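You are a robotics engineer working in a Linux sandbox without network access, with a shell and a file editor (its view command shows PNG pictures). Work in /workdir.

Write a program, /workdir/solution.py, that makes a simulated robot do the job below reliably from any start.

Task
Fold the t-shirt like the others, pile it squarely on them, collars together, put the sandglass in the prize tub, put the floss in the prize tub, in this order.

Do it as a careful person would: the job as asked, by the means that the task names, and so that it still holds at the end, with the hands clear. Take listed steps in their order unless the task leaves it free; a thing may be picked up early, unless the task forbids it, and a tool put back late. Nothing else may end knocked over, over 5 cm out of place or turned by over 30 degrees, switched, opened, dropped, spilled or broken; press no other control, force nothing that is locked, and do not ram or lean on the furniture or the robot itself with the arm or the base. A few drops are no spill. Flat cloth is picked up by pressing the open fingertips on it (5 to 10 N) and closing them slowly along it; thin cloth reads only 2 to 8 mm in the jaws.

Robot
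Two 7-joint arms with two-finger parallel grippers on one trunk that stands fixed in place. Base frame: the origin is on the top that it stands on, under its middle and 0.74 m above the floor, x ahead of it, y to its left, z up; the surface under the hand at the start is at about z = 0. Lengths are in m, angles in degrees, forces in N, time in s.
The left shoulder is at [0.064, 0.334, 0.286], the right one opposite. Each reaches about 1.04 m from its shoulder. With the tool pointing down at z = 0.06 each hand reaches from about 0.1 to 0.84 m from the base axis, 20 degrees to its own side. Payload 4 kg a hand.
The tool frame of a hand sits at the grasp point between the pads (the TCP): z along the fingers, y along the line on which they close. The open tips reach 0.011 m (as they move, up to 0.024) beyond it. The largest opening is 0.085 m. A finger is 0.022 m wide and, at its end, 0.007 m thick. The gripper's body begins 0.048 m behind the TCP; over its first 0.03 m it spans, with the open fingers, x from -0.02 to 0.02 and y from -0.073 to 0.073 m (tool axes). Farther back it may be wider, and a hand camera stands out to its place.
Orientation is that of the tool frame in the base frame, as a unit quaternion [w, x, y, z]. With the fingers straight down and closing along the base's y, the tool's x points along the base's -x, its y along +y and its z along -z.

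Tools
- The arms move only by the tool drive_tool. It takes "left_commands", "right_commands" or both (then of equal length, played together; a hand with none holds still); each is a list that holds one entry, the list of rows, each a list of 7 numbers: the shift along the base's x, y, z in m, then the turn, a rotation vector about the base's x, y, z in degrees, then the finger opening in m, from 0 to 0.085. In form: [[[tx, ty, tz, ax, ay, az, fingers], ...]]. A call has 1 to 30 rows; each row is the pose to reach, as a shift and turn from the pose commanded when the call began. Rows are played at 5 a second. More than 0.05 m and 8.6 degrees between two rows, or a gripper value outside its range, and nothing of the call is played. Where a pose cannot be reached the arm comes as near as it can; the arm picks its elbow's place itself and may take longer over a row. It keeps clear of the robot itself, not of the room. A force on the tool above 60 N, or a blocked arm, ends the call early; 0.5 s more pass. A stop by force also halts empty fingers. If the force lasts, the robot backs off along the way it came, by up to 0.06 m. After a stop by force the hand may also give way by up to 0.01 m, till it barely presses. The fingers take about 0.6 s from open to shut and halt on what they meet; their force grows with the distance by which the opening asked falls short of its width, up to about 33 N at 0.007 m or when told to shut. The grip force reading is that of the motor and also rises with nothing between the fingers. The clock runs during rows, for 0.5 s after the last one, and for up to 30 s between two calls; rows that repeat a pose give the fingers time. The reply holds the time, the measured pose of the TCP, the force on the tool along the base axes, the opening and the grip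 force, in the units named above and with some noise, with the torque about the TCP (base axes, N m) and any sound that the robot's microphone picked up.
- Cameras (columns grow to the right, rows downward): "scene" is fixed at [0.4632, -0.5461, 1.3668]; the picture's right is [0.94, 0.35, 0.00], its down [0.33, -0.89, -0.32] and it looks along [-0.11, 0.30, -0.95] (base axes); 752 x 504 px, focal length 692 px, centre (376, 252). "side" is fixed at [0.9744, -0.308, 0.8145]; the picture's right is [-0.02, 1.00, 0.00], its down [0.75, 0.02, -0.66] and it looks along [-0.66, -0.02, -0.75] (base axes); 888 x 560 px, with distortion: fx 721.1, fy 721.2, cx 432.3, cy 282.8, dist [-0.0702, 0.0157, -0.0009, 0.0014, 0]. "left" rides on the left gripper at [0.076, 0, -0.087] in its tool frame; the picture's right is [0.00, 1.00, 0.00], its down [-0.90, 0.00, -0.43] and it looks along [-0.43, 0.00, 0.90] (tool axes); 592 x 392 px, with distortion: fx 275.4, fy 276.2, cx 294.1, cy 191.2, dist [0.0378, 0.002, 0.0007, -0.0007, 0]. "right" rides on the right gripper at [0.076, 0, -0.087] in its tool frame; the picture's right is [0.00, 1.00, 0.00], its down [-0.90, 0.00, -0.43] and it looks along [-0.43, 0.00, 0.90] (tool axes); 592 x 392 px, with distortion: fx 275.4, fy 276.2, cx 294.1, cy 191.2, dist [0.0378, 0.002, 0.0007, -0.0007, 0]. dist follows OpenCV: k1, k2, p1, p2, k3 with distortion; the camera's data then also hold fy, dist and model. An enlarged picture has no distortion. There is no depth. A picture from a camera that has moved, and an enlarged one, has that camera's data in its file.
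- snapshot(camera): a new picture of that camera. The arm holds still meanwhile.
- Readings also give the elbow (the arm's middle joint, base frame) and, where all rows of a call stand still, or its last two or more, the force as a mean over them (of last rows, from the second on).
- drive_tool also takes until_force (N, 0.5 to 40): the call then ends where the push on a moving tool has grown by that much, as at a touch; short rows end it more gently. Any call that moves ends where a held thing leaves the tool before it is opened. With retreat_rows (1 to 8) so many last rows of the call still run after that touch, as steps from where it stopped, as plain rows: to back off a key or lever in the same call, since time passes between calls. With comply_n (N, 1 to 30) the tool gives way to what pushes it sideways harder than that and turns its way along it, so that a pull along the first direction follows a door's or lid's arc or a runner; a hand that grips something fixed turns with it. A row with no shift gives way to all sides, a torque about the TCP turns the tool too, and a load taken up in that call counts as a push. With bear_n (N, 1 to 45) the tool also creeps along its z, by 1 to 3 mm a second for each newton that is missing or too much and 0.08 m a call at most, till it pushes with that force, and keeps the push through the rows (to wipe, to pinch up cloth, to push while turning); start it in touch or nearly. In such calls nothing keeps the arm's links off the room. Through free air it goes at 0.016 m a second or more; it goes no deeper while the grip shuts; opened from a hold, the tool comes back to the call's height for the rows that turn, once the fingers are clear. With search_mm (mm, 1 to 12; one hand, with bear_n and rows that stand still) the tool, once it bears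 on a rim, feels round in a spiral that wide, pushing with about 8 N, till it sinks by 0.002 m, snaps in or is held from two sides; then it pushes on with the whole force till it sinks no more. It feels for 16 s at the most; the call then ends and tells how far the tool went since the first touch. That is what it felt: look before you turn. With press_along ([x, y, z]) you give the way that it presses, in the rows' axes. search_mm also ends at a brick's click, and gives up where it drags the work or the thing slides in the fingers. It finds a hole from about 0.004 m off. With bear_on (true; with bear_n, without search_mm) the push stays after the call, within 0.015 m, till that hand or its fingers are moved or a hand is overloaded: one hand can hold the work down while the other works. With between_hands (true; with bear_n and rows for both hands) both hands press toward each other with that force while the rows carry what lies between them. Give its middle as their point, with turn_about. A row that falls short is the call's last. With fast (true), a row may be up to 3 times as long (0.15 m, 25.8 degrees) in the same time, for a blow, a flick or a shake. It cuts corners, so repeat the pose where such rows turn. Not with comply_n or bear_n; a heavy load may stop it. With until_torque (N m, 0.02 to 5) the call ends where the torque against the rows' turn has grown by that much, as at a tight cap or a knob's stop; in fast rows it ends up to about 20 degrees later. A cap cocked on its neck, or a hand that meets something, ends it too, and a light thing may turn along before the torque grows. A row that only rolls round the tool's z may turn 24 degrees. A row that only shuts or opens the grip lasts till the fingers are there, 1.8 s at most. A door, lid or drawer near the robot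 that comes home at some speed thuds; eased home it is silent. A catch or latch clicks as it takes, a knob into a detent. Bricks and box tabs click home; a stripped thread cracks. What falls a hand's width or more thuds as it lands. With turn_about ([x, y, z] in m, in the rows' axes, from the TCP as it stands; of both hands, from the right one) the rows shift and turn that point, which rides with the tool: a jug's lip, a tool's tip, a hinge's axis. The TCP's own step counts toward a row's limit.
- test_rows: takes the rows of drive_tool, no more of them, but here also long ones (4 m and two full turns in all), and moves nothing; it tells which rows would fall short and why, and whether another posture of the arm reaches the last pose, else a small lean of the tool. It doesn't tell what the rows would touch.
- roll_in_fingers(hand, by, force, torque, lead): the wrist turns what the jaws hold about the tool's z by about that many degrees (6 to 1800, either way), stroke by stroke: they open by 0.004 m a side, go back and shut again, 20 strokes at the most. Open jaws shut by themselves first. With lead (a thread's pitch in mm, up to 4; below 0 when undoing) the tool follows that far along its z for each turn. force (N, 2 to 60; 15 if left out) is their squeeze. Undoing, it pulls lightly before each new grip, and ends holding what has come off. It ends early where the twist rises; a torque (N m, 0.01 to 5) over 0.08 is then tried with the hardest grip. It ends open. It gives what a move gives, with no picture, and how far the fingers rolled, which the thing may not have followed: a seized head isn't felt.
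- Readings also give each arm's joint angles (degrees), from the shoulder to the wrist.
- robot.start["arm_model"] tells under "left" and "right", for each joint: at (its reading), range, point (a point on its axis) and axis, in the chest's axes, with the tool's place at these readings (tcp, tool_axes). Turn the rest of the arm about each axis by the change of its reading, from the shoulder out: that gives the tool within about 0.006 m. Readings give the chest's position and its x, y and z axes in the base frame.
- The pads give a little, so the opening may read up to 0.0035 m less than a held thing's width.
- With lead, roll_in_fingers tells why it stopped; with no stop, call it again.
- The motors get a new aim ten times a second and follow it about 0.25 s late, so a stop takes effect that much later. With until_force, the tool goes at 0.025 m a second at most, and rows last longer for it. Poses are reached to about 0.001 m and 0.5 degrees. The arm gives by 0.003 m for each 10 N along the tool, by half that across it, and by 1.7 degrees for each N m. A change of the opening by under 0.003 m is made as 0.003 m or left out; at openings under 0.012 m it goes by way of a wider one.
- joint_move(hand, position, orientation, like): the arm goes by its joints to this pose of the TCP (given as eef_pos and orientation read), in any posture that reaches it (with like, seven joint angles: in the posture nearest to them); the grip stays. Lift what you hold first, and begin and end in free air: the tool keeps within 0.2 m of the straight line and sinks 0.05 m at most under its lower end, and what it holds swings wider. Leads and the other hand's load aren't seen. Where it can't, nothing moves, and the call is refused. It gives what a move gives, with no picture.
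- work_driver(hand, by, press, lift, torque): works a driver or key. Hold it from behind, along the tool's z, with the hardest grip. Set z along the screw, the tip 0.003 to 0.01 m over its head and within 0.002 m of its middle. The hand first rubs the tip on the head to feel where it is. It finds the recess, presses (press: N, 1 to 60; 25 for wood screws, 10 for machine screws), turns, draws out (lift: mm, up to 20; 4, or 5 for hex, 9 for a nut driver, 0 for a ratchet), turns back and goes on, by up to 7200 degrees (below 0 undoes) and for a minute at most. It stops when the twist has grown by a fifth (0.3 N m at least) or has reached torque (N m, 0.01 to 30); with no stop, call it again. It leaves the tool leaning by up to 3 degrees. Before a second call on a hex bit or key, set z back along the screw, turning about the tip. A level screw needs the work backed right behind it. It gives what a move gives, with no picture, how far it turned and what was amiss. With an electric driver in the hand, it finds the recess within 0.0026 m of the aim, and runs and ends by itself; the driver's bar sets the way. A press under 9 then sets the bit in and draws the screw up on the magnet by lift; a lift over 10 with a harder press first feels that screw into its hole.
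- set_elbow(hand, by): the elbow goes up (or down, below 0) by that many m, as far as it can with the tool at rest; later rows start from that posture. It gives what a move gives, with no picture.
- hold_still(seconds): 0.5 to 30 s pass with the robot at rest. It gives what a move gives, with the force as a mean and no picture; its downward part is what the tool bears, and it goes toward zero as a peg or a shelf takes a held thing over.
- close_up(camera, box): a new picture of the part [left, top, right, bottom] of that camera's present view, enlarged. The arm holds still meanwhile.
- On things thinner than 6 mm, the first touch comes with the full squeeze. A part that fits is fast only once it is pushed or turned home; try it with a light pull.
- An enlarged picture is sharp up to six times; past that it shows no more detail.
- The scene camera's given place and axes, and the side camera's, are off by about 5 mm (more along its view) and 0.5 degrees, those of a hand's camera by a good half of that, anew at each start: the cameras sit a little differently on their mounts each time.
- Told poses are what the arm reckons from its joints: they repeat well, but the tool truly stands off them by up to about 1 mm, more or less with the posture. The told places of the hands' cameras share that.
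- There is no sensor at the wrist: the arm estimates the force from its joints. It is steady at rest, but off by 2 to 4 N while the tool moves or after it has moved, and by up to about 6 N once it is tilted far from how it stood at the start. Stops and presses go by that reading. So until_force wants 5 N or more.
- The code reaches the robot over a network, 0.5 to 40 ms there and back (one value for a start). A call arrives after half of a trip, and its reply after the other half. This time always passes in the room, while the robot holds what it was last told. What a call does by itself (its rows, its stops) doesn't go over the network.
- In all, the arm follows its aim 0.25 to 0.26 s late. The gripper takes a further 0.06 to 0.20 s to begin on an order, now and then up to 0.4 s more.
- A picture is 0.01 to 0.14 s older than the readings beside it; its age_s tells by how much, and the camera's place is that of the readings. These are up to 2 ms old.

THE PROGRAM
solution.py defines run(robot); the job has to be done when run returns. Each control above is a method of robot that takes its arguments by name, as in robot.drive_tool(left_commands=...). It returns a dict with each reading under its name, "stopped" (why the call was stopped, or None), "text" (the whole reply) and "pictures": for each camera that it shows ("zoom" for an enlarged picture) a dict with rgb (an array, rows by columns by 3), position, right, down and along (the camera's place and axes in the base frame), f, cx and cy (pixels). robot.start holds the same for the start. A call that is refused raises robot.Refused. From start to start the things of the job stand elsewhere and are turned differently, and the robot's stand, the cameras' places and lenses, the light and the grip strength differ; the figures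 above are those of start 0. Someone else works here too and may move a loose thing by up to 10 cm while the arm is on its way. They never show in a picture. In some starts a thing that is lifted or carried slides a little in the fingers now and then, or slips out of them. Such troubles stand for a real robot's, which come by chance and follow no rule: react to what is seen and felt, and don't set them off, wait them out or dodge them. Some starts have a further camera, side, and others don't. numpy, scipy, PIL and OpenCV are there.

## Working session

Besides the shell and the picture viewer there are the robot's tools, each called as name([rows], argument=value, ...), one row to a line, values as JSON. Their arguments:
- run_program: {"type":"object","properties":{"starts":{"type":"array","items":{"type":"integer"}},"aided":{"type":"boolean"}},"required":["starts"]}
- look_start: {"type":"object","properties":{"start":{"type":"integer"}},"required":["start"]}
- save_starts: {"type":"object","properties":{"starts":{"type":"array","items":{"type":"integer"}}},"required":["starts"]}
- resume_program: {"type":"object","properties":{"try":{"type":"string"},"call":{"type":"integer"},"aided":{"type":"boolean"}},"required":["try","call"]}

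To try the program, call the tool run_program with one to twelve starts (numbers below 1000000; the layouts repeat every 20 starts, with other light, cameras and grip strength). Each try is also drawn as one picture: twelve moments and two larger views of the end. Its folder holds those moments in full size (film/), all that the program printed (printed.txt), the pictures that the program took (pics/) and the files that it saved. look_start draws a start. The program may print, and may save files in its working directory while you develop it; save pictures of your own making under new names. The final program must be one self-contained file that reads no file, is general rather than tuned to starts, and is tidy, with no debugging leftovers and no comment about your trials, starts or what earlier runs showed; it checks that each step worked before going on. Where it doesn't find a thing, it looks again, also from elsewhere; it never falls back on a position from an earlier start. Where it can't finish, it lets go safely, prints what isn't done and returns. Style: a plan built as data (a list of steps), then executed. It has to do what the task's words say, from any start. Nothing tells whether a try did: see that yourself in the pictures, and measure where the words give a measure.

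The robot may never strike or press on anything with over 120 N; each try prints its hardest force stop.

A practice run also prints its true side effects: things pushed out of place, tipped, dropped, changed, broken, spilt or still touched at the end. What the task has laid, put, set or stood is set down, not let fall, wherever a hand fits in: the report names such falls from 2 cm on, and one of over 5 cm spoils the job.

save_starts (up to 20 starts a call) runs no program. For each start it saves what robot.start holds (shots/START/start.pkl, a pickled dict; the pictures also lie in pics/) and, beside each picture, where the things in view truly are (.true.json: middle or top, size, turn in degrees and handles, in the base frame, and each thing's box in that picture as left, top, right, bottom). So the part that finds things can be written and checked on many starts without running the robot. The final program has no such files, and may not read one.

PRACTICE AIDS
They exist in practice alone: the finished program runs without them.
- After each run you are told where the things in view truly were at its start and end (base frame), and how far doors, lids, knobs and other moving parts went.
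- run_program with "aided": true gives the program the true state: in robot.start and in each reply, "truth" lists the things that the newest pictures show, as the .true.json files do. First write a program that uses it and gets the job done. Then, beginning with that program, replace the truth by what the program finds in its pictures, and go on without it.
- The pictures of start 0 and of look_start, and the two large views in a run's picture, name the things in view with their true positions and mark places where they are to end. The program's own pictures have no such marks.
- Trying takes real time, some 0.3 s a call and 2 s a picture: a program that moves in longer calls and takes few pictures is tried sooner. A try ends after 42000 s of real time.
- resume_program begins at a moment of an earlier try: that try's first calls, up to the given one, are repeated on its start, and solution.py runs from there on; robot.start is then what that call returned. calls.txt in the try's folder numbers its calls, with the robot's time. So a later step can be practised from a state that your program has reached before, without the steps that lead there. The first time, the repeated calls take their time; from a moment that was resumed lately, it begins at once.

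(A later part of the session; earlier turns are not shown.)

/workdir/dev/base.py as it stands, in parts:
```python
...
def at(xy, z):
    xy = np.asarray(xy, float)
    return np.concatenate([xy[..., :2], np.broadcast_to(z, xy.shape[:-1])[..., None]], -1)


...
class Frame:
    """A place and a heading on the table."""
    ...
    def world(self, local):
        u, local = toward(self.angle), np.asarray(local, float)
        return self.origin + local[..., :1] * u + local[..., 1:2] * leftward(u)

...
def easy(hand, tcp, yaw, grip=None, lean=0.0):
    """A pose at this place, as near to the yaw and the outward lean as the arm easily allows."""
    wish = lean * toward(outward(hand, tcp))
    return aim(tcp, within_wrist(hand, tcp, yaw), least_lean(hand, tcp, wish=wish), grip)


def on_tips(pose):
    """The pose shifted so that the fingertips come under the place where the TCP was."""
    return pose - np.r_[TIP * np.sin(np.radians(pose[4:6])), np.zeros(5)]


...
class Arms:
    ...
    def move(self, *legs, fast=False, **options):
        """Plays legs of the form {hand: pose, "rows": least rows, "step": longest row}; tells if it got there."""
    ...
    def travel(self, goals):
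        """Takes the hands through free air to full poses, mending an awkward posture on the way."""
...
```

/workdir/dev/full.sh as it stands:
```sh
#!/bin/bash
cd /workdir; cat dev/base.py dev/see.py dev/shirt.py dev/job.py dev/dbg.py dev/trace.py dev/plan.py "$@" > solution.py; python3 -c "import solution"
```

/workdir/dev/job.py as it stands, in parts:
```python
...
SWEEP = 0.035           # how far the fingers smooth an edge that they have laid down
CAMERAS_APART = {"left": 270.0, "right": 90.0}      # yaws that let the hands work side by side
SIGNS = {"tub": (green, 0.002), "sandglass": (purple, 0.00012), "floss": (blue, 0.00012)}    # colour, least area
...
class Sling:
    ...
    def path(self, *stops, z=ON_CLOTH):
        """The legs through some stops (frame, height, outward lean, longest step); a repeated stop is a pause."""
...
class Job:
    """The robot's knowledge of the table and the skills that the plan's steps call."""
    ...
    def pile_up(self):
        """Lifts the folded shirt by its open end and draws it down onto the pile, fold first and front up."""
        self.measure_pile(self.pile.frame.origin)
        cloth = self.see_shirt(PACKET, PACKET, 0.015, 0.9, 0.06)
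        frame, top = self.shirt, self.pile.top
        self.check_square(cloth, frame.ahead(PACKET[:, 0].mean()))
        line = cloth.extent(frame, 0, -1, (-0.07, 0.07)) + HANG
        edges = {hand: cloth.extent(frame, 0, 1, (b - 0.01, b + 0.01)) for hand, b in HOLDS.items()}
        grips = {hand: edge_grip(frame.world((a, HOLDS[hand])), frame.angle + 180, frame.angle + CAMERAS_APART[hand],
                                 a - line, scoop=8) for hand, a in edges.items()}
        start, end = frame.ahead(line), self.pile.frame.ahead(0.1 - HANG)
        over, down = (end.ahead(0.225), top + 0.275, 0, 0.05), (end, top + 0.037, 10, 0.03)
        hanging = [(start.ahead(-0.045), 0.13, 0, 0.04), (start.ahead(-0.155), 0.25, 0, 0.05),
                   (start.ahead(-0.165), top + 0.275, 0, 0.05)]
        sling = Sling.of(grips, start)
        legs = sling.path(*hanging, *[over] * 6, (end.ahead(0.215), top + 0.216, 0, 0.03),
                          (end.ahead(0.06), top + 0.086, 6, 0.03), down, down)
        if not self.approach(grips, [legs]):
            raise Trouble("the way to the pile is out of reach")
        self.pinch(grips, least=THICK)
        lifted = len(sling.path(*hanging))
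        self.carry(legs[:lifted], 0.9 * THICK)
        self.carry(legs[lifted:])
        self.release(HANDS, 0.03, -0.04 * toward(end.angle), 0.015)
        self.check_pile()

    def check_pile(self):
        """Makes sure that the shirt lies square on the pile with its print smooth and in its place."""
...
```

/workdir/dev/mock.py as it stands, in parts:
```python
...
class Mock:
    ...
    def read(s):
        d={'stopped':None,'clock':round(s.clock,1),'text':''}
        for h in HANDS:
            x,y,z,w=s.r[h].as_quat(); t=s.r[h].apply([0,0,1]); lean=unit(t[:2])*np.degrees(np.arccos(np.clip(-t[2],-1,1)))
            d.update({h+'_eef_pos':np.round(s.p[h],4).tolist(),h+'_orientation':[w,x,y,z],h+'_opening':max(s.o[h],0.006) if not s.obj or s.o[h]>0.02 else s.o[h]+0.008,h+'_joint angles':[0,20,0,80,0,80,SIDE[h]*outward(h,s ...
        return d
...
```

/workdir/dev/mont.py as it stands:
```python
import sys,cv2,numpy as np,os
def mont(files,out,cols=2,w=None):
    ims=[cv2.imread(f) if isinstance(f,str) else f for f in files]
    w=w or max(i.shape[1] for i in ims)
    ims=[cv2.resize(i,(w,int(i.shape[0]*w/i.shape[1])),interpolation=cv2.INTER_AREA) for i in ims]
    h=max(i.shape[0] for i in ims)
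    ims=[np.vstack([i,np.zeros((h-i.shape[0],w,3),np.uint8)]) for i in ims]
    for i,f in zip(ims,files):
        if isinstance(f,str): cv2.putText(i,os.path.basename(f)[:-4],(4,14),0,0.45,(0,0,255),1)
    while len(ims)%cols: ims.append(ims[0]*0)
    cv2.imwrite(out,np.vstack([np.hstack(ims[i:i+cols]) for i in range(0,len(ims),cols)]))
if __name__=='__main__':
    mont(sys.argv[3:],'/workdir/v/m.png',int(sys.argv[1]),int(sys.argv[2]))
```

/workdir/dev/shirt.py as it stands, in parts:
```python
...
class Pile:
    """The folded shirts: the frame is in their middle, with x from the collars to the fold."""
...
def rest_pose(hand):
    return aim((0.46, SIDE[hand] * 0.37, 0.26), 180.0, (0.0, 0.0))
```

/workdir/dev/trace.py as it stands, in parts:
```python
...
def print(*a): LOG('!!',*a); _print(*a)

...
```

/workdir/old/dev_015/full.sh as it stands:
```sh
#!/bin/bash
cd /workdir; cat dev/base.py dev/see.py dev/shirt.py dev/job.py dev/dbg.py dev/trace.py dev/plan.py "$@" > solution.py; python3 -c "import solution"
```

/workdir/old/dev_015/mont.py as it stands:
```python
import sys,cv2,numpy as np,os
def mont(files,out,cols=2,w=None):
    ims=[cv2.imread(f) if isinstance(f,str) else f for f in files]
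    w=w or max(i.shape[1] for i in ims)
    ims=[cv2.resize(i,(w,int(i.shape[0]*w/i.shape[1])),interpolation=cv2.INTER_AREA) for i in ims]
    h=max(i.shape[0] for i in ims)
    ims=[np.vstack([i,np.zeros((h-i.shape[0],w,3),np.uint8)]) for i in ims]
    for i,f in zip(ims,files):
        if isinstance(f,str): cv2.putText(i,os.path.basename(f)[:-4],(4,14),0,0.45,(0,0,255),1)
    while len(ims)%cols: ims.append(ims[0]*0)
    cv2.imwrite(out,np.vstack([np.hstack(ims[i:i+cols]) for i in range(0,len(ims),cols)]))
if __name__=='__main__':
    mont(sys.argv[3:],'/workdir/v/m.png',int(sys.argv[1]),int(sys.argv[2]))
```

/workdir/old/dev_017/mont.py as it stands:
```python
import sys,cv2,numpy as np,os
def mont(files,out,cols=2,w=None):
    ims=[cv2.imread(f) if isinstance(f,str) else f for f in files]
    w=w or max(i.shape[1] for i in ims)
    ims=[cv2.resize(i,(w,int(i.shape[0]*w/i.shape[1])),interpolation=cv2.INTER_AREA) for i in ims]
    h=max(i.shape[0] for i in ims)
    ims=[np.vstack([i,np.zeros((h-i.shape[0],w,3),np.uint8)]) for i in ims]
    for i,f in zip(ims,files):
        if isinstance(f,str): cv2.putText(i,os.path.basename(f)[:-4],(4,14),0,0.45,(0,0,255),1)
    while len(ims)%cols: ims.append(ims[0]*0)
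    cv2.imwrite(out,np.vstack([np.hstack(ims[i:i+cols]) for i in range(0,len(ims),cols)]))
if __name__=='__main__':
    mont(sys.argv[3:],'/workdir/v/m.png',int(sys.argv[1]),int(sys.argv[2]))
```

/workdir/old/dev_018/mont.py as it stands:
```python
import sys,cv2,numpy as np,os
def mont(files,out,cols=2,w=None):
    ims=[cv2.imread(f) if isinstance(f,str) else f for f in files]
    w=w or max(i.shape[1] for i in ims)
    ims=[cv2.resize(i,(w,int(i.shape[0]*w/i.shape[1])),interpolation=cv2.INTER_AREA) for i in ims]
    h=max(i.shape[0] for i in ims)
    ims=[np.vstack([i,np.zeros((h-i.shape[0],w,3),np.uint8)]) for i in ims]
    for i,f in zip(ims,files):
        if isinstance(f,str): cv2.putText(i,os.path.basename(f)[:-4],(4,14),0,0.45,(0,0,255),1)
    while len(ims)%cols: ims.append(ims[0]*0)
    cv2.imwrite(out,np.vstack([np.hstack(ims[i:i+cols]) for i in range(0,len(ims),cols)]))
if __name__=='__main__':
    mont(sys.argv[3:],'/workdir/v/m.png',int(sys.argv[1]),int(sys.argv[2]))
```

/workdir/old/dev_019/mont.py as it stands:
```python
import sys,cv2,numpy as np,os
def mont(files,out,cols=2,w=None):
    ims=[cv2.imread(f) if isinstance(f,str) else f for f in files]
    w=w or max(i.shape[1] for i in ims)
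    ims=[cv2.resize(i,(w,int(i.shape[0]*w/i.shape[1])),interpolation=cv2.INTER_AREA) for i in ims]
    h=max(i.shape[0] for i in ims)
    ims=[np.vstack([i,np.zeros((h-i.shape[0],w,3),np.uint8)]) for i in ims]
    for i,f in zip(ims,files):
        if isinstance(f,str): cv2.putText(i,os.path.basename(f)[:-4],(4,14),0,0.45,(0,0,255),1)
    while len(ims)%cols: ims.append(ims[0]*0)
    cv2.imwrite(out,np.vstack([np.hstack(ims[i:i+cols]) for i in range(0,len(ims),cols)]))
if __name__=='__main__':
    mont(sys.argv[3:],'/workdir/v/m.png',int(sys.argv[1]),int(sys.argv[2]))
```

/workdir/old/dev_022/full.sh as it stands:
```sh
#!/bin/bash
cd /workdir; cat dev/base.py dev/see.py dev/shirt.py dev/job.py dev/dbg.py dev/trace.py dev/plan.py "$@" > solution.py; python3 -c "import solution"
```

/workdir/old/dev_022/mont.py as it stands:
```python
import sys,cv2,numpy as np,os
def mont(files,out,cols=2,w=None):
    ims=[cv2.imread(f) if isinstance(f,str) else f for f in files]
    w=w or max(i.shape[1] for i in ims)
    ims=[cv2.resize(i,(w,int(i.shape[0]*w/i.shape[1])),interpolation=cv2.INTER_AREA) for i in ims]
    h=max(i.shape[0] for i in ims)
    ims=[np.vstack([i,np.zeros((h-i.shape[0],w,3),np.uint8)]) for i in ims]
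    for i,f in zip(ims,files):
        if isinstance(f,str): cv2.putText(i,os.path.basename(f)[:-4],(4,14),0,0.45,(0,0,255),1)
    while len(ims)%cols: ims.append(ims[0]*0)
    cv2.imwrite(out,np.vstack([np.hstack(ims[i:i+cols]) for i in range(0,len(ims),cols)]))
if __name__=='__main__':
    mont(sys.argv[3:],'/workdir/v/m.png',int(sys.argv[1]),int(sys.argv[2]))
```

View /workdir/v/m.png

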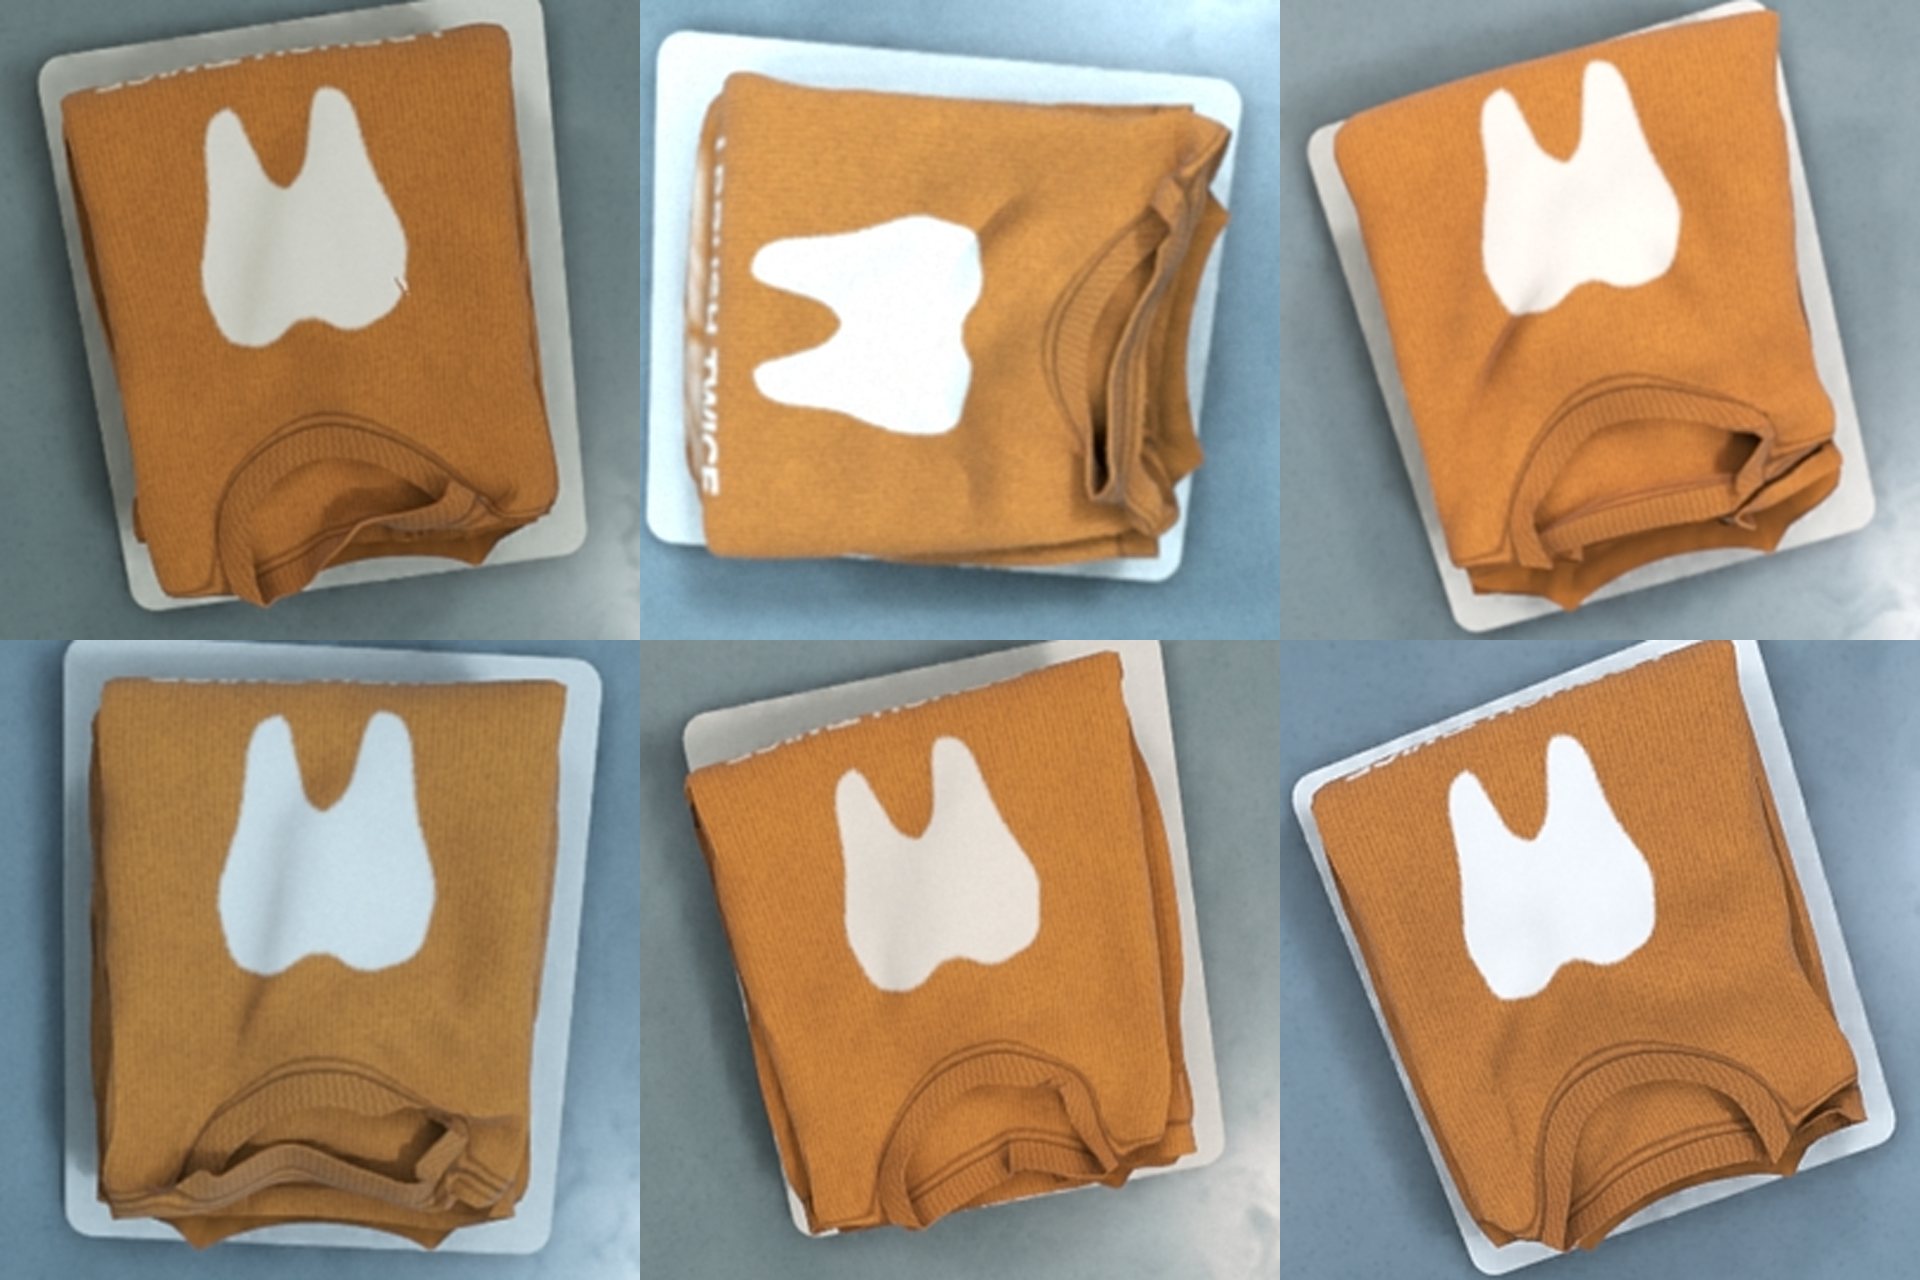

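```bash
cd /workdir && for s in 195 196 197 199 207; do grep "pile Pile" runs/025_start$s/log.txt | tail -1; done; sed -n 131,138p runs/025_start196/calls.txt; sed -n 131,138p runs/025_start199/calls.txt; grep -A22 ">> pile_up" runs/025_start197/log.txt | cut -c1-330; cat dev/dbg.py; python3 - <<'E'
def sub(f,a,b):
    s=open(f).read(); assert s.count(a)==1,(f,a,s.count(a)); open(f,'w').write(s.replace(a,b))
sub('dev/job.py','''        self.check_pile()

''','''        self.smooth_collar()
        self.check_pile()

    def smooth_collar(self):
        """Strokes the piled shirt's collar flat with the spread fingertips of one hand."""
        frame, top = self.pile.frame, self.pile.top
        above, down, end, clear = (on_tips(easy("left", at(frame.world((a, 0.0)), top + z), frame.angle + 180, 0.07))
                                   for a, z in COLLAR_STROKE)
        if self.arms.travel({"left": above, "right": rest_pose("right")}):
            self.arms.move({"left": down, "step": 0.03}, {"left": down}, {"left": end, "step": 0.015}, {"left": clear})

''')
sub('dev/job.py','''CAMERAS_APART =''','''COLLAR_STROKE = [(-0.05, 0.14), (-0.05, 0.04), (-0.135, 0.032), (-0.135, 0.12)]     # along the pile, and over its top
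CAMERAS_APART =''')
E
cat > dev/e10.py <<'E'
import re as _re2, os as _os
def run(robot):
    s=_os.getcwd().split('start')[-1]
    l=[l for l in open(f'/workdir/runs/025_start{s}/log.txt') if 'pile Pile' in l][1]
    x,y,a,L,W,top=map(float,_re2.findall(r'-?\d+\.\d*',l))
    job=Job(robot); job.pile=Pile(Frame(np.array([x,y]),a),L,W,top)
    for k in range(2):
        job.smooth_collar()
        try: job.check_pile()
        except Trouble as e: print(e)
E
dev/full.sh dev/e10.py
```

```text
  pile Pile(frame=Frame(origin=array([0.53586414, 0.42380624]), angle=np.float64(9.462316513061523)), length=0.21844235229492187, width=0.18010751342773437, top=np.float64(0.0477))
  pile Pile(frame=Frame(origin=array([0.4204433 , 0.38411615]), angle=np.float64(-2.2906112670898438)), length=0.22015289306640626, width=0.18125277709960938, top=np.float64(0.047999999999999994))
  pile Pile(frame=Frame(origin=array([0.49783755, 0.5134588 ]), angle=np.float64(17.24148178100586)), length=0.2179514923095703, width=0.17904931640625, top=np.float64(0.047599999999999996))
  pile Pile(frame=Frame(origin=array([0.5812583 , 0.42443338]), angle=np.float64(-0.6437454223632812)), length=0.21856401062011718, width=0.1795939636230469, top=np.float64(0.0477))
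  pile Pile(frame=Frame(origin=array([0.50896548, 0.39737134]), angle=np.float64(-8.797409057617188)), length=0.21904052734375, width=0.18045655822753906, top=np.float64(0.0477))
131 234.3 s drive_tool
132 234.4 s close_up
133 239.3 s drive_tool
134 240.7 s drive_tool
135 240.7 s test_rows
136 243.6 s drive_tool
137 243.7 s close_up
138 244.1 s test_rows
131 211.0 s drive_tool
132 211.1 s close_up
133 215.9 s drive_tool
134 217.3 s drive_tool
135 217.4 s test_rows
136 219.5 s drive_tool
137 219.5 s close_up
138 219.8 s test_rows
>> pile_up []
>> measure_pile [[0.498, 0.513]]
  elbow left [-85.8, 26.5, -88.0, 81.8, 26.6, 84.0, 1.1] 214.7 -> [-70.1, 11.3, -49.6, 82.1, 4.3, 78.8, 21.3] 216.7
  pic 15 left [0.498 0.515 0.502]
  <measure_pile None real 1891 clk 216.7 None ('l', [0.4412, 0.5144, 0.4003], [0.3, 1.2, 0.4], 0.0852, [-70, 11, -50, 82, 4, 79, 21]) ('r', [0.4606, -0.3697, 0.2623], [-0.2, -1.5, -1.0], 0.0244, [-16, 16, -14, 97, 4, 68, 2]) 
  pile Pile(frame=Frame(origin=array([0.49783755, 0.5134588 ]), angle=np.float64(17.24148178100586)), length=0.2179514923095703, width=0.17904931640625, top=np.float64(0.047599999999999996))
  elbow left [6.8, 21.8, -63.1, 49.1, 33.5, 111.8, -52.5] 219.4 -> [16.8, 16.8, -38.3, 49.6, 21.5, 108.2, -45.1] 221.1
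  pic 16 left [0.478 0.089 0.631]
  <match (([0.384, 0.063], 15.138), 0.989, 0.0)
  neat a -0.106 0.114 b -0.092 0.092 edges -0.090 0.091 tooth 0.0000 0.000 0.000
>> pinch [{'left': ([0.524, 0.169], 285.138), 'right': ([0.558, 0.043], 105.138)}]
  <pinch None real 2027 clk 227.7 None ('l', [0.5319, 0.1699, 0.0316], [1.1, 1.2, 7.8], 0.0072, [8, 53, -13, 80, 4, 60, -124]) ('r', [0.5681, 0.0391, 0.0305], [0.6, 1.0, 6.9], 0.0076, [31, 68, 10, 46, -26, 80, -93]) 
  <carry None real 2126 clk 230.4 None ('l', [0.3623, 0.1263, 0.3229], [-0.4, 0.8, -1.3], 0.0068, [21, 9, -15, 94, 2, 77, -141]) ('r', [0.3965, -0.0011, 0.3208], [0.3, 1.3, -0.8], 0.0064, [59, 23, 23, 76, -8, 83, -112]) 
  <carry None real 2330 clk 237.7 None ('l', [0.4171, 0.5563, 0.0869], [2.0, 0.7, 4.1], 0.0072, [-32, 28, 1, 119, -2, 22, -73]) ('r', [0.452, 0.4218, 0.0859], [0.4, 1.3, 1.2], 0.0068, [70, 67, 24, 45, -31, 39, -121]) 
  held [0.0072, 0.0068]
  <release None real 2406 clk 241.4 None ('l', [0.3779, 0.5442, 0.2045], [0.4, 0.7, -0.2], 0.03, [-32, 17, 2, 107, -1, 56, -72]) ('r', [0.413, 0.4094, 0.2017], [1.7, 0.0, -1.5], 0.0296, [70, 59, 18, 38, -19, 57, -130]) 
>> check_pile []
  elbow left [-83.6, 20.9, -78.8, 78.3, 19.0, 85.0, 8.3] 245.1 -> [-69.5, 11.5, -49.6, 78.6, 4.5, 82.6, 21.3] 246.9
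  pic 17 left [0.497 0.515 0.52 ]
  neat a -0.112 0.117 b -0.107 0.092 edges -0.090 0.087 tooth 0.0056 0.057 -0.007
!! lay it on the pile: something sticks out of the folded shirt
>> stand_clear []
  <stand_clear None real 2414 clk 248.7 None ('l', [0.4595, 0.3691, 0.2604], [-0.7, 0.6, -1.0], 0.0852, [-40, 22, -47, 96, 17, 70, -12]) ('r', [0.4607, -0.3704, 0.2603], [0.6, -0.9, -0.7], 0.0296, [5, 15, 13, 98, -4, 67, 10]) 

import os, json, time
T0 = time.time()
START=int(os.getcwd().split('start')[-1].split('_')[0]) if 'start' in os.getcwd() else -1
RUN=int(os.path.basename(os.getcwd())[:3]) if 'start' in os.getcwd() else -1
def truth(r,name):
    for t in r.get('truth',[]):
        if t['name']==name and 'centre' in t: return t
def LOG(*a):
    with open('log.txt','a') as f: f.write(' '.join(map(str,a))+'\n')
def P(m,r,tr=False):
    s=truth(r,'orange t-shirt')
    LOG(m,'real',round(time.time()-T0),'clk',r.get('clock'),r['stopped'],*[(h[0],r.get(h+'_eef_pos'),r.get(h+'_ft_force'),r.get(h+'_opening'),[round(j) for j in r[h+'_joint angles']]) for h in HANDS if h+'_opening' in r],
      (s.get('own_corners'),s.get('neck'),s.get('lies_open'),s.get('top_z')) if s and tr else '')
```

resume_program(try="025_start196", call=136)

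```text
start 196: the program ran to its end; ended at 261 s after 12 calls; force stops 0; side effects: none; picture: runs/026_start196/film.png
truly, at the start (base frame, m): orange t-shirt middle [0.423, -0.011, 0.032], its own corners (two of the hem, then the upper outer ends) [[0.344, -0.015, 0.001], [0.416, -0.007, 0.001], [0.472, -0.109, 0.001], [0.368, 0.066, 0.001]], the middle of its top edge [0.507, -0.033, 0.005], 20% lying open; sandglass middle [0.585, -0.325, 0.041], turned -98.0 degrees; prize tub top [0.405, -0.319, 0.006], turned 55.0 degrees; floss middle [0.575, -0.386, 0.027], turned -98.0 degrees; prize tub middle [0.405, -0.319, 0.019], turned 55.0 degrees; white gift tray middle [0.58, -0.358, 0.006], turned -98.0 degrees
truly, at the end (base frame, m): orange t-shirt middle [0.417, 0.384, 0.066], its own corners (two of the hem, then the upper outer ends) [[0.328, 0.355, 0.061], [0.339, 0.414, 0.066], [0.406, 0.416, 0.059], [0.404, 0.333, 0.06]], the middle of its top edge [0.312, 0.391, 0.053], 25% lying open; sandglass middle [0.375, -0.327, 0.041], turned -119.0 degrees; prize tub top [0.405, -0.319, 0.006], turned 55.0 degrees; floss middle [0.575, -0.386, 0.027], turned -98.0 degrees; prize tub middle [0.405, -0.319, 0.019], turned 55.0 degrees; white gift tray middle [0.58, -0.358, 0.006], turned -98.0 degrees; folded orange t-shirt middle [0.413, 0.384, 0.041], turned 87.0 degrees; folded orange t-shirt middle [0.414, 0.384, 0.02], turned 84.0 degrees; locker six door middle [0.194, 0.778, 0.367], turned to 0.0 degrees (shut 0.0, open 88.0); white pile board middle [0.422, 0.379, 0.005], turned 85.0 degrees
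truly, parts that move: locker six door turns from 0 (shut) to 88 (open) degrees: 0 at the start, 0 to 0 on the way, 0 at the end
```

resume_program(try="025_start199", call=136)

```text
start 199: the program ran to its end; ended at 232 s after 12 calls; force stops 0; side effects: none; picture: runs/027_start199/film.png
truly, at the start (base frame, m): orange t-shirt middle [0.47, 0.017, 0.035], its own corners (two of the hem, then the upper outer ends) [[0.463, -0.027, 0.001], [0.443, 0.023, 0.002], [0.461, 0.133, 0.001], [0.528, -0.023, 0.001]], the middle of its top edge [0.471, 0.047, 0.056], 18% lying open; sandglass middle [0.656, -0.346, 0.041], turned -140.0 degrees; prize tub top [0.456, -0.236, 0.006], turned 88.0 degrees; floss middle [0.609, -0.386, 0.027], turned -140.0 degrees; white gift tray middle [0.63, -0.368, 0.006], turned -140.0 degrees; prize tub middle [0.456, -0.236, 0.019], turned 88.0 degrees
truly, at the end (base frame, m): orange t-shirt middle [0.581, 0.421, 0.066], its own corners (two of the hem, then the upper outer ends) [[0.494, 0.411, 0.06], [0.485, 0.462, 0.055], [0.579, 0.467, 0.061], [0.573, 0.393, 0.064]], the middle of its top edge [0.461, 0.424, 0.055], 25% lying open; sandglass middle [0.437, -0.206, 0.041], turned -94.0 degrees; prize tub top [0.456, -0.236, 0.006], turned 88.0 degrees; floss middle [0.609, -0.386, 0.027], turned -140.0 degrees; prize tub middle [0.456, -0.236, 0.019], turned 88.0 degrees; white gift tray middle [0.63, -0.368, 0.006], turned -140.0 degrees; folded orange t-shirt middle [0.572, 0.426, 0.041], turned 90.0 degrees; folded orange t-shirt middle [0.573, 0.424, 0.02], turned 87.0 degrees; white pile board middle [0.581, 0.422, 0.005], turned 87.0 degrees
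```

resume_program(try="025_start195", call=135)

```text
start 195: the program ran to its end; ended at 232 s after 12 calls; force stops 0; side effects: none; picture: runs/028_start195/film.png
truly, at the start (base frame, m): orange t-shirt middle [0.473, -0.011, 0.032], its own corners (two of the hem, then the upper outer ends) [[0.394, -0.015, 0.001], [0.466, -0.007, 0.001], [0.522, -0.109, 0.001], [0.418, 0.066, 0.001]], the middle of its top edge [0.557, -0.033, 0.005], 20% lying open; sandglass middle [0.574, -0.329, 0.041], turned 83.0 degrees; prize tub top [0.448, -0.286, 0.006], turned 86.0 degrees; floss middle [0.582, -0.267, 0.027], turned 83.0 degrees; prize tub middle [0.448, -0.286, 0.019], turned 86.0 degrees; white gift tray middle [0.578, -0.295, 0.006], turned 83.0 degrees
truly, at the end (base frame, m): orange t-shirt middle [0.512, 0.419, 0.066], its own corners (two of the hem, then the upper outer ends) [[0.433, 0.378, 0.059], [0.424, 0.453, 0.053], [0.518, 0.441, 0.058], [0.519, 0.359, 0.061]], the middle of its top edge [0.404, 0.409, 0.032], 24% lying open; sandglass middle [0.429, -0.311, 0.041], turned 88.0 degrees; prize tub top [0.448, -0.286, 0.006], turned 86.0 degrees; floss middle [0.582, -0.267, 0.027], turned 83.0 degrees; prize tub middle [0.448, -0.286, 0.019], turned 86.0 degrees; white gift tray middle [0.578, -0.295, 0.006], turned 83.0 degrees; folded orange t-shirt middle [0.528, 0.422, 0.041], turned 100.0 degrees; folded orange t-shirt middle [0.529, 0.412, 0.02], turned 97.0 degrees; white pile board middle [0.538, 0.42, 0.005], turned 98.0 degrees; locker six door middle [0.244, 0.778, 0.367], turned to 0.0 degrees (shut 0.0, open 88.0)
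truly, parts that move: locker six door turns from 0 (shut) to 88 (open) degrees: 0 at the start, 0 to 0 on the way, 0 at the end
the folded shirt does not lie square
the folded shirt does not lie square
```

```bash
cd /workdir && cat > dev/crop.py <<'E'
import cv2,glob,sys,numpy as np
sys.path.insert(0,'/workdir/dev')
from mont import mont
ims=[]
for f in sys.argv[3:]:
    im=cv2.imread(f)
    m=(im[...,2].astype(int)-im[...,0]>60); ys,xs=np.nonzero(m); cy,cx=int(ys.mean()),int(xs.mean()); r=int(np.sqrt(m.sum())*0.8)
    im=cv2.copyMakeBorder(im,300,300,300,300,0); im=cv2.resize(im[cy+300-r:cy+300+r,cx+300-r:cx+300+r],(640,640),interpolation=cv2.INTER_CUBIC)
    cv2.putText(im,f.replace('runs/','').replace('pics/',''),(5,25),0,0.8,(0,0,255),2); ims.append(im)
mont(ims,'/workdir/v/m.png',int(sys.argv[1]),int(sys.argv[2]))
E
python3 dev/crop.py 3 520 runs/02[678]*/pics/*zoom.png; grep -h "neat\|SHORT\|elbow" runs/02[678]*/log.txt
```

```text
  neat a -0.124 0.101 b -0.092 0.098 edges -0.087 0.097 tooth 0.0060 0.020 0.001
  neat a -0.124 0.101 b -0.092 0.099 edges -0.087 0.097 tooth 0.0061 0.020 0.001
  neat a -0.124 0.101 b -0.091 0.087 edges -0.088 0.086 tooth 0.0059 0.036 -0.004
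  neat a -0.127 0.100 b -0.092 0.087 edges -0.088 0.086 tooth 0.0060 0.028 -0.004
  neat a -0.137 0.100 b -0.095 0.093 edges -0.089 0.087 tooth 0.0051 -0.013 -0.004
  neat a -0.141 0.100 b -0.090 0.094 edges -0.087 0.090 tooth 0.0055 -0.028 -0.000
```

View /workdir/v/m.png

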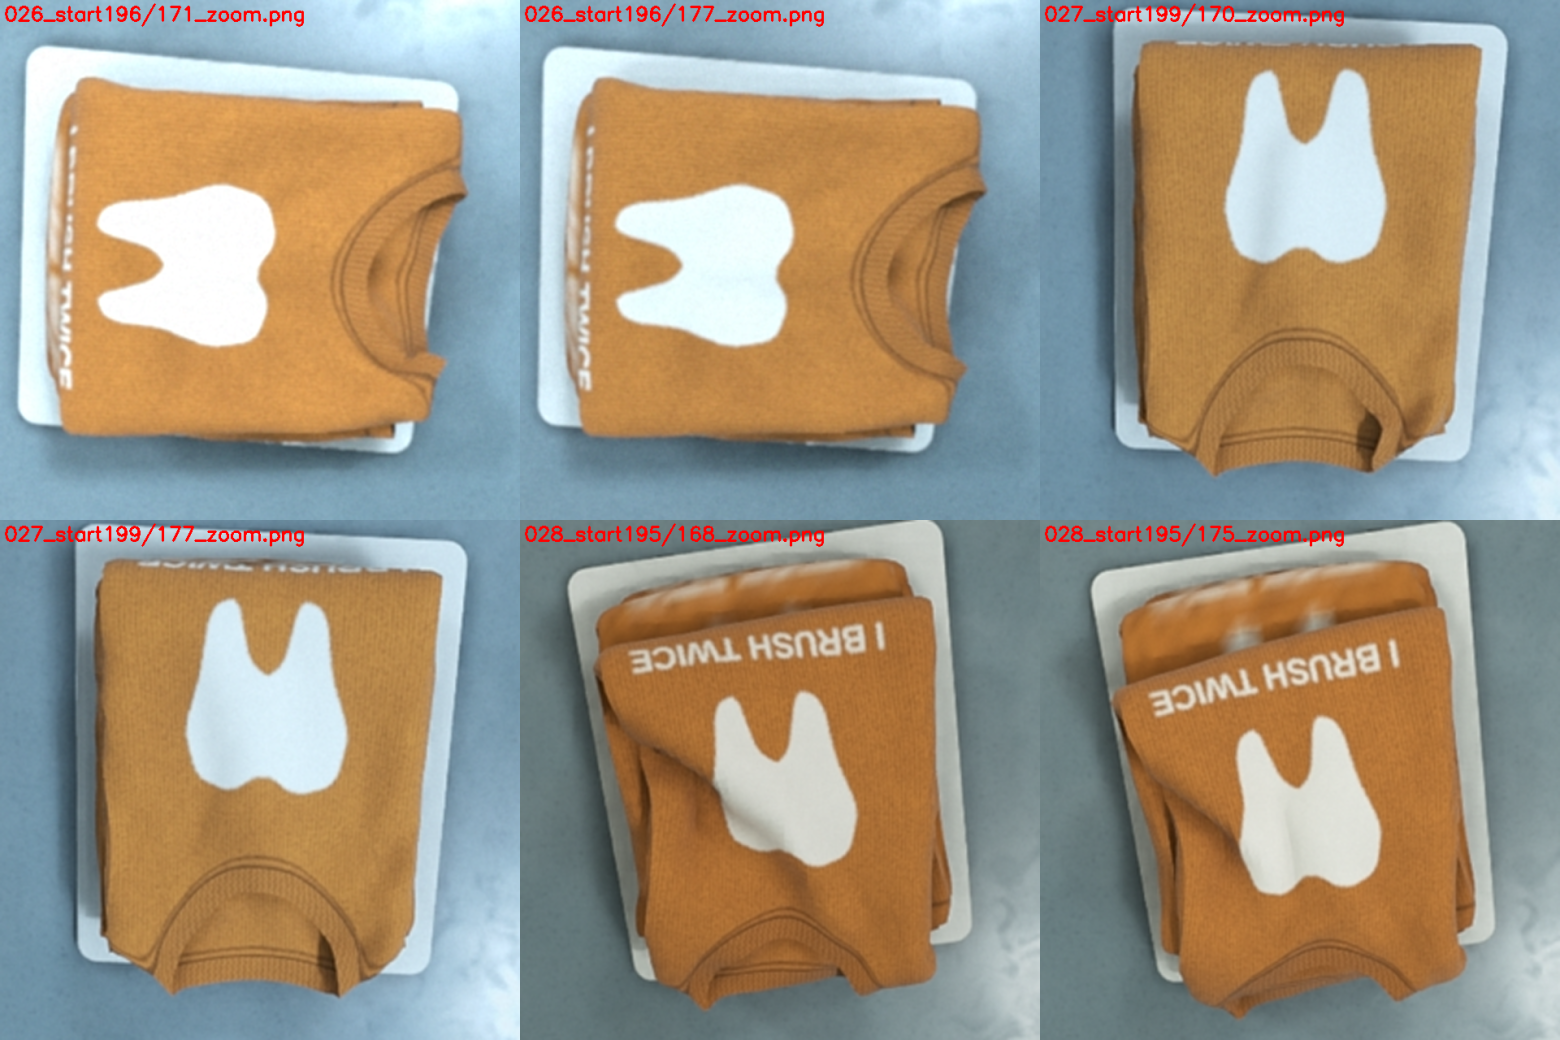

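```bash
cd /workdir && grep -n "COLLAR_STROKE" dev/job.py && cat > dev/e10.py <<'E'
import re as _re2, os as _os
def run(robot):
    global COLLAR_STROKE
    s=_os.getcwd().split('start')[-1]
    l=[l for l in open(f'/workdir/runs/025_start{s}/log.txt') if 'pile Pile' in l][1]
    x,y,a,L,W,top=map(float,_re2.findall(r'-?\d+\.\d*',l))
    job=Job(robot); job.pile=Pile(Frame(np.array([x,y]),a),L,W,top)
    for z0,z1 in ((0.052,0.042),(0.048,0.038),(0.044,0.035)):
        COLLAR_STROKE=[(-0.045,0.14),(-0.045,z0),(-0.135,z1),(-0.135,0.12)]
        job.smooth_collar()
        try: job.check_pile()
        except Trouble as e: print(e)
E
dev/full.sh dev/e10.py
```

```text
8:COLLAR_STROKE = [(-0.05, 0.14), (-0.05, 0.04), (-0.135, 0.032), (-0.135, 0.12)]     # along the pile, and over its top
502:                                   for a, z in COLLAR_STROKE)
```

resume_program(try="025_start195", call=135)

```text
start 195: the program ran to its end; ended at 239 s after 18 calls; force stops 0; side effects: none; picture: runs/029_start195/film.png
truly, at the start (base frame, m): orange t-shirt middle [0.473, -0.011, 0.032], its own corners (two of the hem, then the upper outer ends) [[0.394, -0.015, 0.001], [0.466, -0.007, 0.001], [0.522, -0.109, 0.001], [0.418, 0.066, 0.001]], the middle of its top edge [0.557, -0.033, 0.005], 20% lying open; sandglass middle [0.574, -0.329, 0.041], turned 83.0 degrees; prize tub top [0.448, -0.286, 0.006], turned 86.0 degrees; floss middle [0.582, -0.267, 0.027], turned 83.0 degrees; prize tub middle [0.448, -0.286, 0.019], turned 86.0 degrees; white gift tray middle [0.578, -0.295, 0.006], turned 83.0 degrees
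truly, at the end (base frame, m): orange t-shirt middle [0.521, 0.418, 0.067], its own corners (two of the hem, then the upper outer ends) [[0.44, 0.38, 0.064], [0.426, 0.448, 0.059], [0.529, 0.439, 0.058], [0.526, 0.358, 0.061]], the middle of its top edge [0.408, 0.41, 0.042], 25% lying open; sandglass middle [0.429, -0.311, 0.041], turned 88.0 degrees; prize tub top [0.448, -0.286, 0.006], turned 86.0 degrees; floss middle [0.582, -0.267, 0.027], turned 83.0 degrees; prize tub middle [0.448, -0.286, 0.019], turned 86.0 degrees; white gift tray middle [0.578, -0.295, 0.006], turned 83.0 degrees; folded orange t-shirt middle [0.528, 0.422, 0.041], turned 100.0 degrees; folded orange t-shirt middle [0.529, 0.412, 0.02], turned 97.0 degrees; white pile board middle [0.538, 0.42, 0.005], turned 98.0 degrees; locker six door middle [0.244, 0.778, 0.367], turned to 0.0 degrees (shut 0.0, open 88.0)
truly, parts that move: locker six door turns from 0 (shut) to 88 (open) degrees: 0 at the start, 0 to 0 on the way, 0 at the end
the folded shirt does not lie square
```

resume_program(try="025_start199", call=136)

```text
start 199: the program ran to its end; ended at 238 s after 18 calls; force stops 0; side effects: none; picture: runs/030_start199/film.png
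truly, at the start (base frame, m): orange t-shirt middle [0.47, 0.017, 0.035], its own corners (two of the hem, then the upper outer ends) [[0.463, -0.027, 0.001], [0.443, 0.023, 0.002], [0.461, 0.133, 0.001], [0.528, -0.023, 0.001]], the middle of its top edge [0.471, 0.047, 0.056], 18% lying open; sandglass middle [0.656, -0.346, 0.041], turned -140.0 degrees; prize tub top [0.456, -0.236, 0.006], turned 88.0 degrees; floss middle [0.609, -0.386, 0.027], turned -140.0 degrees; white gift tray middle [0.63, -0.368, 0.006], turned -140.0 degrees; prize tub middle [0.456, -0.236, 0.019], turned 88.0 degrees
truly, at the end (base frame, m): orange t-shirt middle [0.558, 0.419, 0.068], its own corners (two of the hem, then the upper outer ends) [[0.493, 0.411, 0.056], [0.484, 0.463, 0.055], [0.57, 0.466, 0.06], [0.549, 0.392, 0.071]], the middle of its top edge [0.446, 0.431, 0.041], 24% lying open; sandglass middle [0.437, -0.206, 0.041], turned -94.0 degrees; prize tub top [0.456, -0.236, 0.006], turned 88.0 degrees; floss middle [0.609, -0.386, 0.027], turned -140.0 degrees; prize tub middle [0.456, -0.236, 0.019], turned 88.0 degrees; white gift tray middle [0.63, -0.368, 0.006], turned -140.0 degrees; folded orange t-shirt middle [0.572, 0.426, 0.041], turned 90.0 degrees; folded orange t-shirt middle [0.573, 0.424, 0.02], turned 87.0 degrees; white pile board middle [0.581, 0.422, 0.005], turned 87.0 degrees
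the folded shirt does not lie square
```

resume_program(try="025_start196", call=136)

```text
start 196: the program ran to its end; ended at 269 s after 18 calls; force stops 0; side effects: none; picture: runs/031_start196/film.png
truly, at the start (base frame, m): orange t-shirt middle [0.423, -0.011, 0.032], its own corners (two of the hem, then the upper outer ends) [[0.344, -0.015, 0.001], [0.416, -0.007, 0.001], [0.472, -0.109, 0.001], [0.368, 0.066, 0.001]], the middle of its top edge [0.507, -0.033, 0.005], 20% lying open; sandglass middle [0.585, -0.325, 0.041], turned -98.0 degrees; prize tub top [0.405, -0.319, 0.006], turned 55.0 degrees; floss middle [0.575, -0.386, 0.027], turned -98.0 degrees; prize tub middle [0.405, -0.319, 0.019], turned 55.0 degrees; white gift tray middle [0.58, -0.358, 0.006], turned -98.0 degrees
truly, at the end (base frame, m): orange t-shirt middle [0.418, 0.384, 0.066], its own corners (two of the hem, then the upper outer ends) [[0.328, 0.355, 0.062], [0.339, 0.414, 0.066], [0.406, 0.416, 0.059], [0.404, 0.333, 0.06]], the middle of its top edge [0.315, 0.394, 0.053], 25% lying open; sandglass middle [0.375, -0.327, 0.041], turned -119.0 degrees; prize tub top [0.405, -0.319, 0.006], turned 55.0 degrees; floss middle [0.575, -0.386, 0.027], turned -98.0 degrees; prize tub middle [0.405, -0.319, 0.019], turned 55.0 degrees; white gift tray middle [0.58, -0.358, 0.006], turned -98.0 degrees; folded orange t-shirt middle [0.413, 0.384, 0.041], turned 87.0 degrees; folded orange t-shirt middle [0.414, 0.384, 0.02], turned 84.0 degrees; locker six door middle [0.194, 0.778, 0.367], turned to 0.0 degrees (shut 0.0, open 88.0); white pile board middle [0.422, 0.379, 0.005], turned 85.0 degrees
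truly, parts that move: locker six door turns from 0 (shut) to 88 (open) degrees: 0 at the start, 0 to 0 on the way, 0 at the end
```

```bash
cd /workdir && D=$(ls -d runs/* | tail -3); python3 dev/crop.py 3 480 $(for d in $D; do ls $d/pics/*zoom.png; done); for d in $D; do grep -h "neat\|SHORT\|elbow" $d/log.txt; done
```

```text
  neat a -0.119 0.102 b -0.090 0.092 edges -0.088 0.088 tooth 0.0057 0.034 0.002
  neat a -0.133 0.100 b -0.090 0.092 edges -0.088 0.088 tooth 0.0056 0.023 0.004
  neat a -0.138 0.100 b -0.096 0.093 edges -0.089 0.088 tooth 0.0056 -0.014 -0.001
  neat a -0.118 0.103 b -0.091 0.087 edges -0.088 0.086 tooth 0.0057 0.039 -0.004
  neat a -0.120 0.103 b -0.091 0.087 edges -0.088 0.086 tooth 0.0057 0.038 -0.005
  neat a -0.154 0.100 b -0.099 0.087 edges -0.095 0.086 tooth 0.0054 -0.030 -0.014
  neat a -0.124 0.100 b -0.092 0.098 edges -0.087 0.097 tooth 0.0059 0.021 0.000
  neat a -0.126 0.100 b -0.092 0.098 edges -0.087 0.097 tooth 0.0059 0.021 0.000
  neat a -0.126 0.101 b -0.092 0.098 edges -0.087 0.097 tooth 0.0059 0.022 0.000
```

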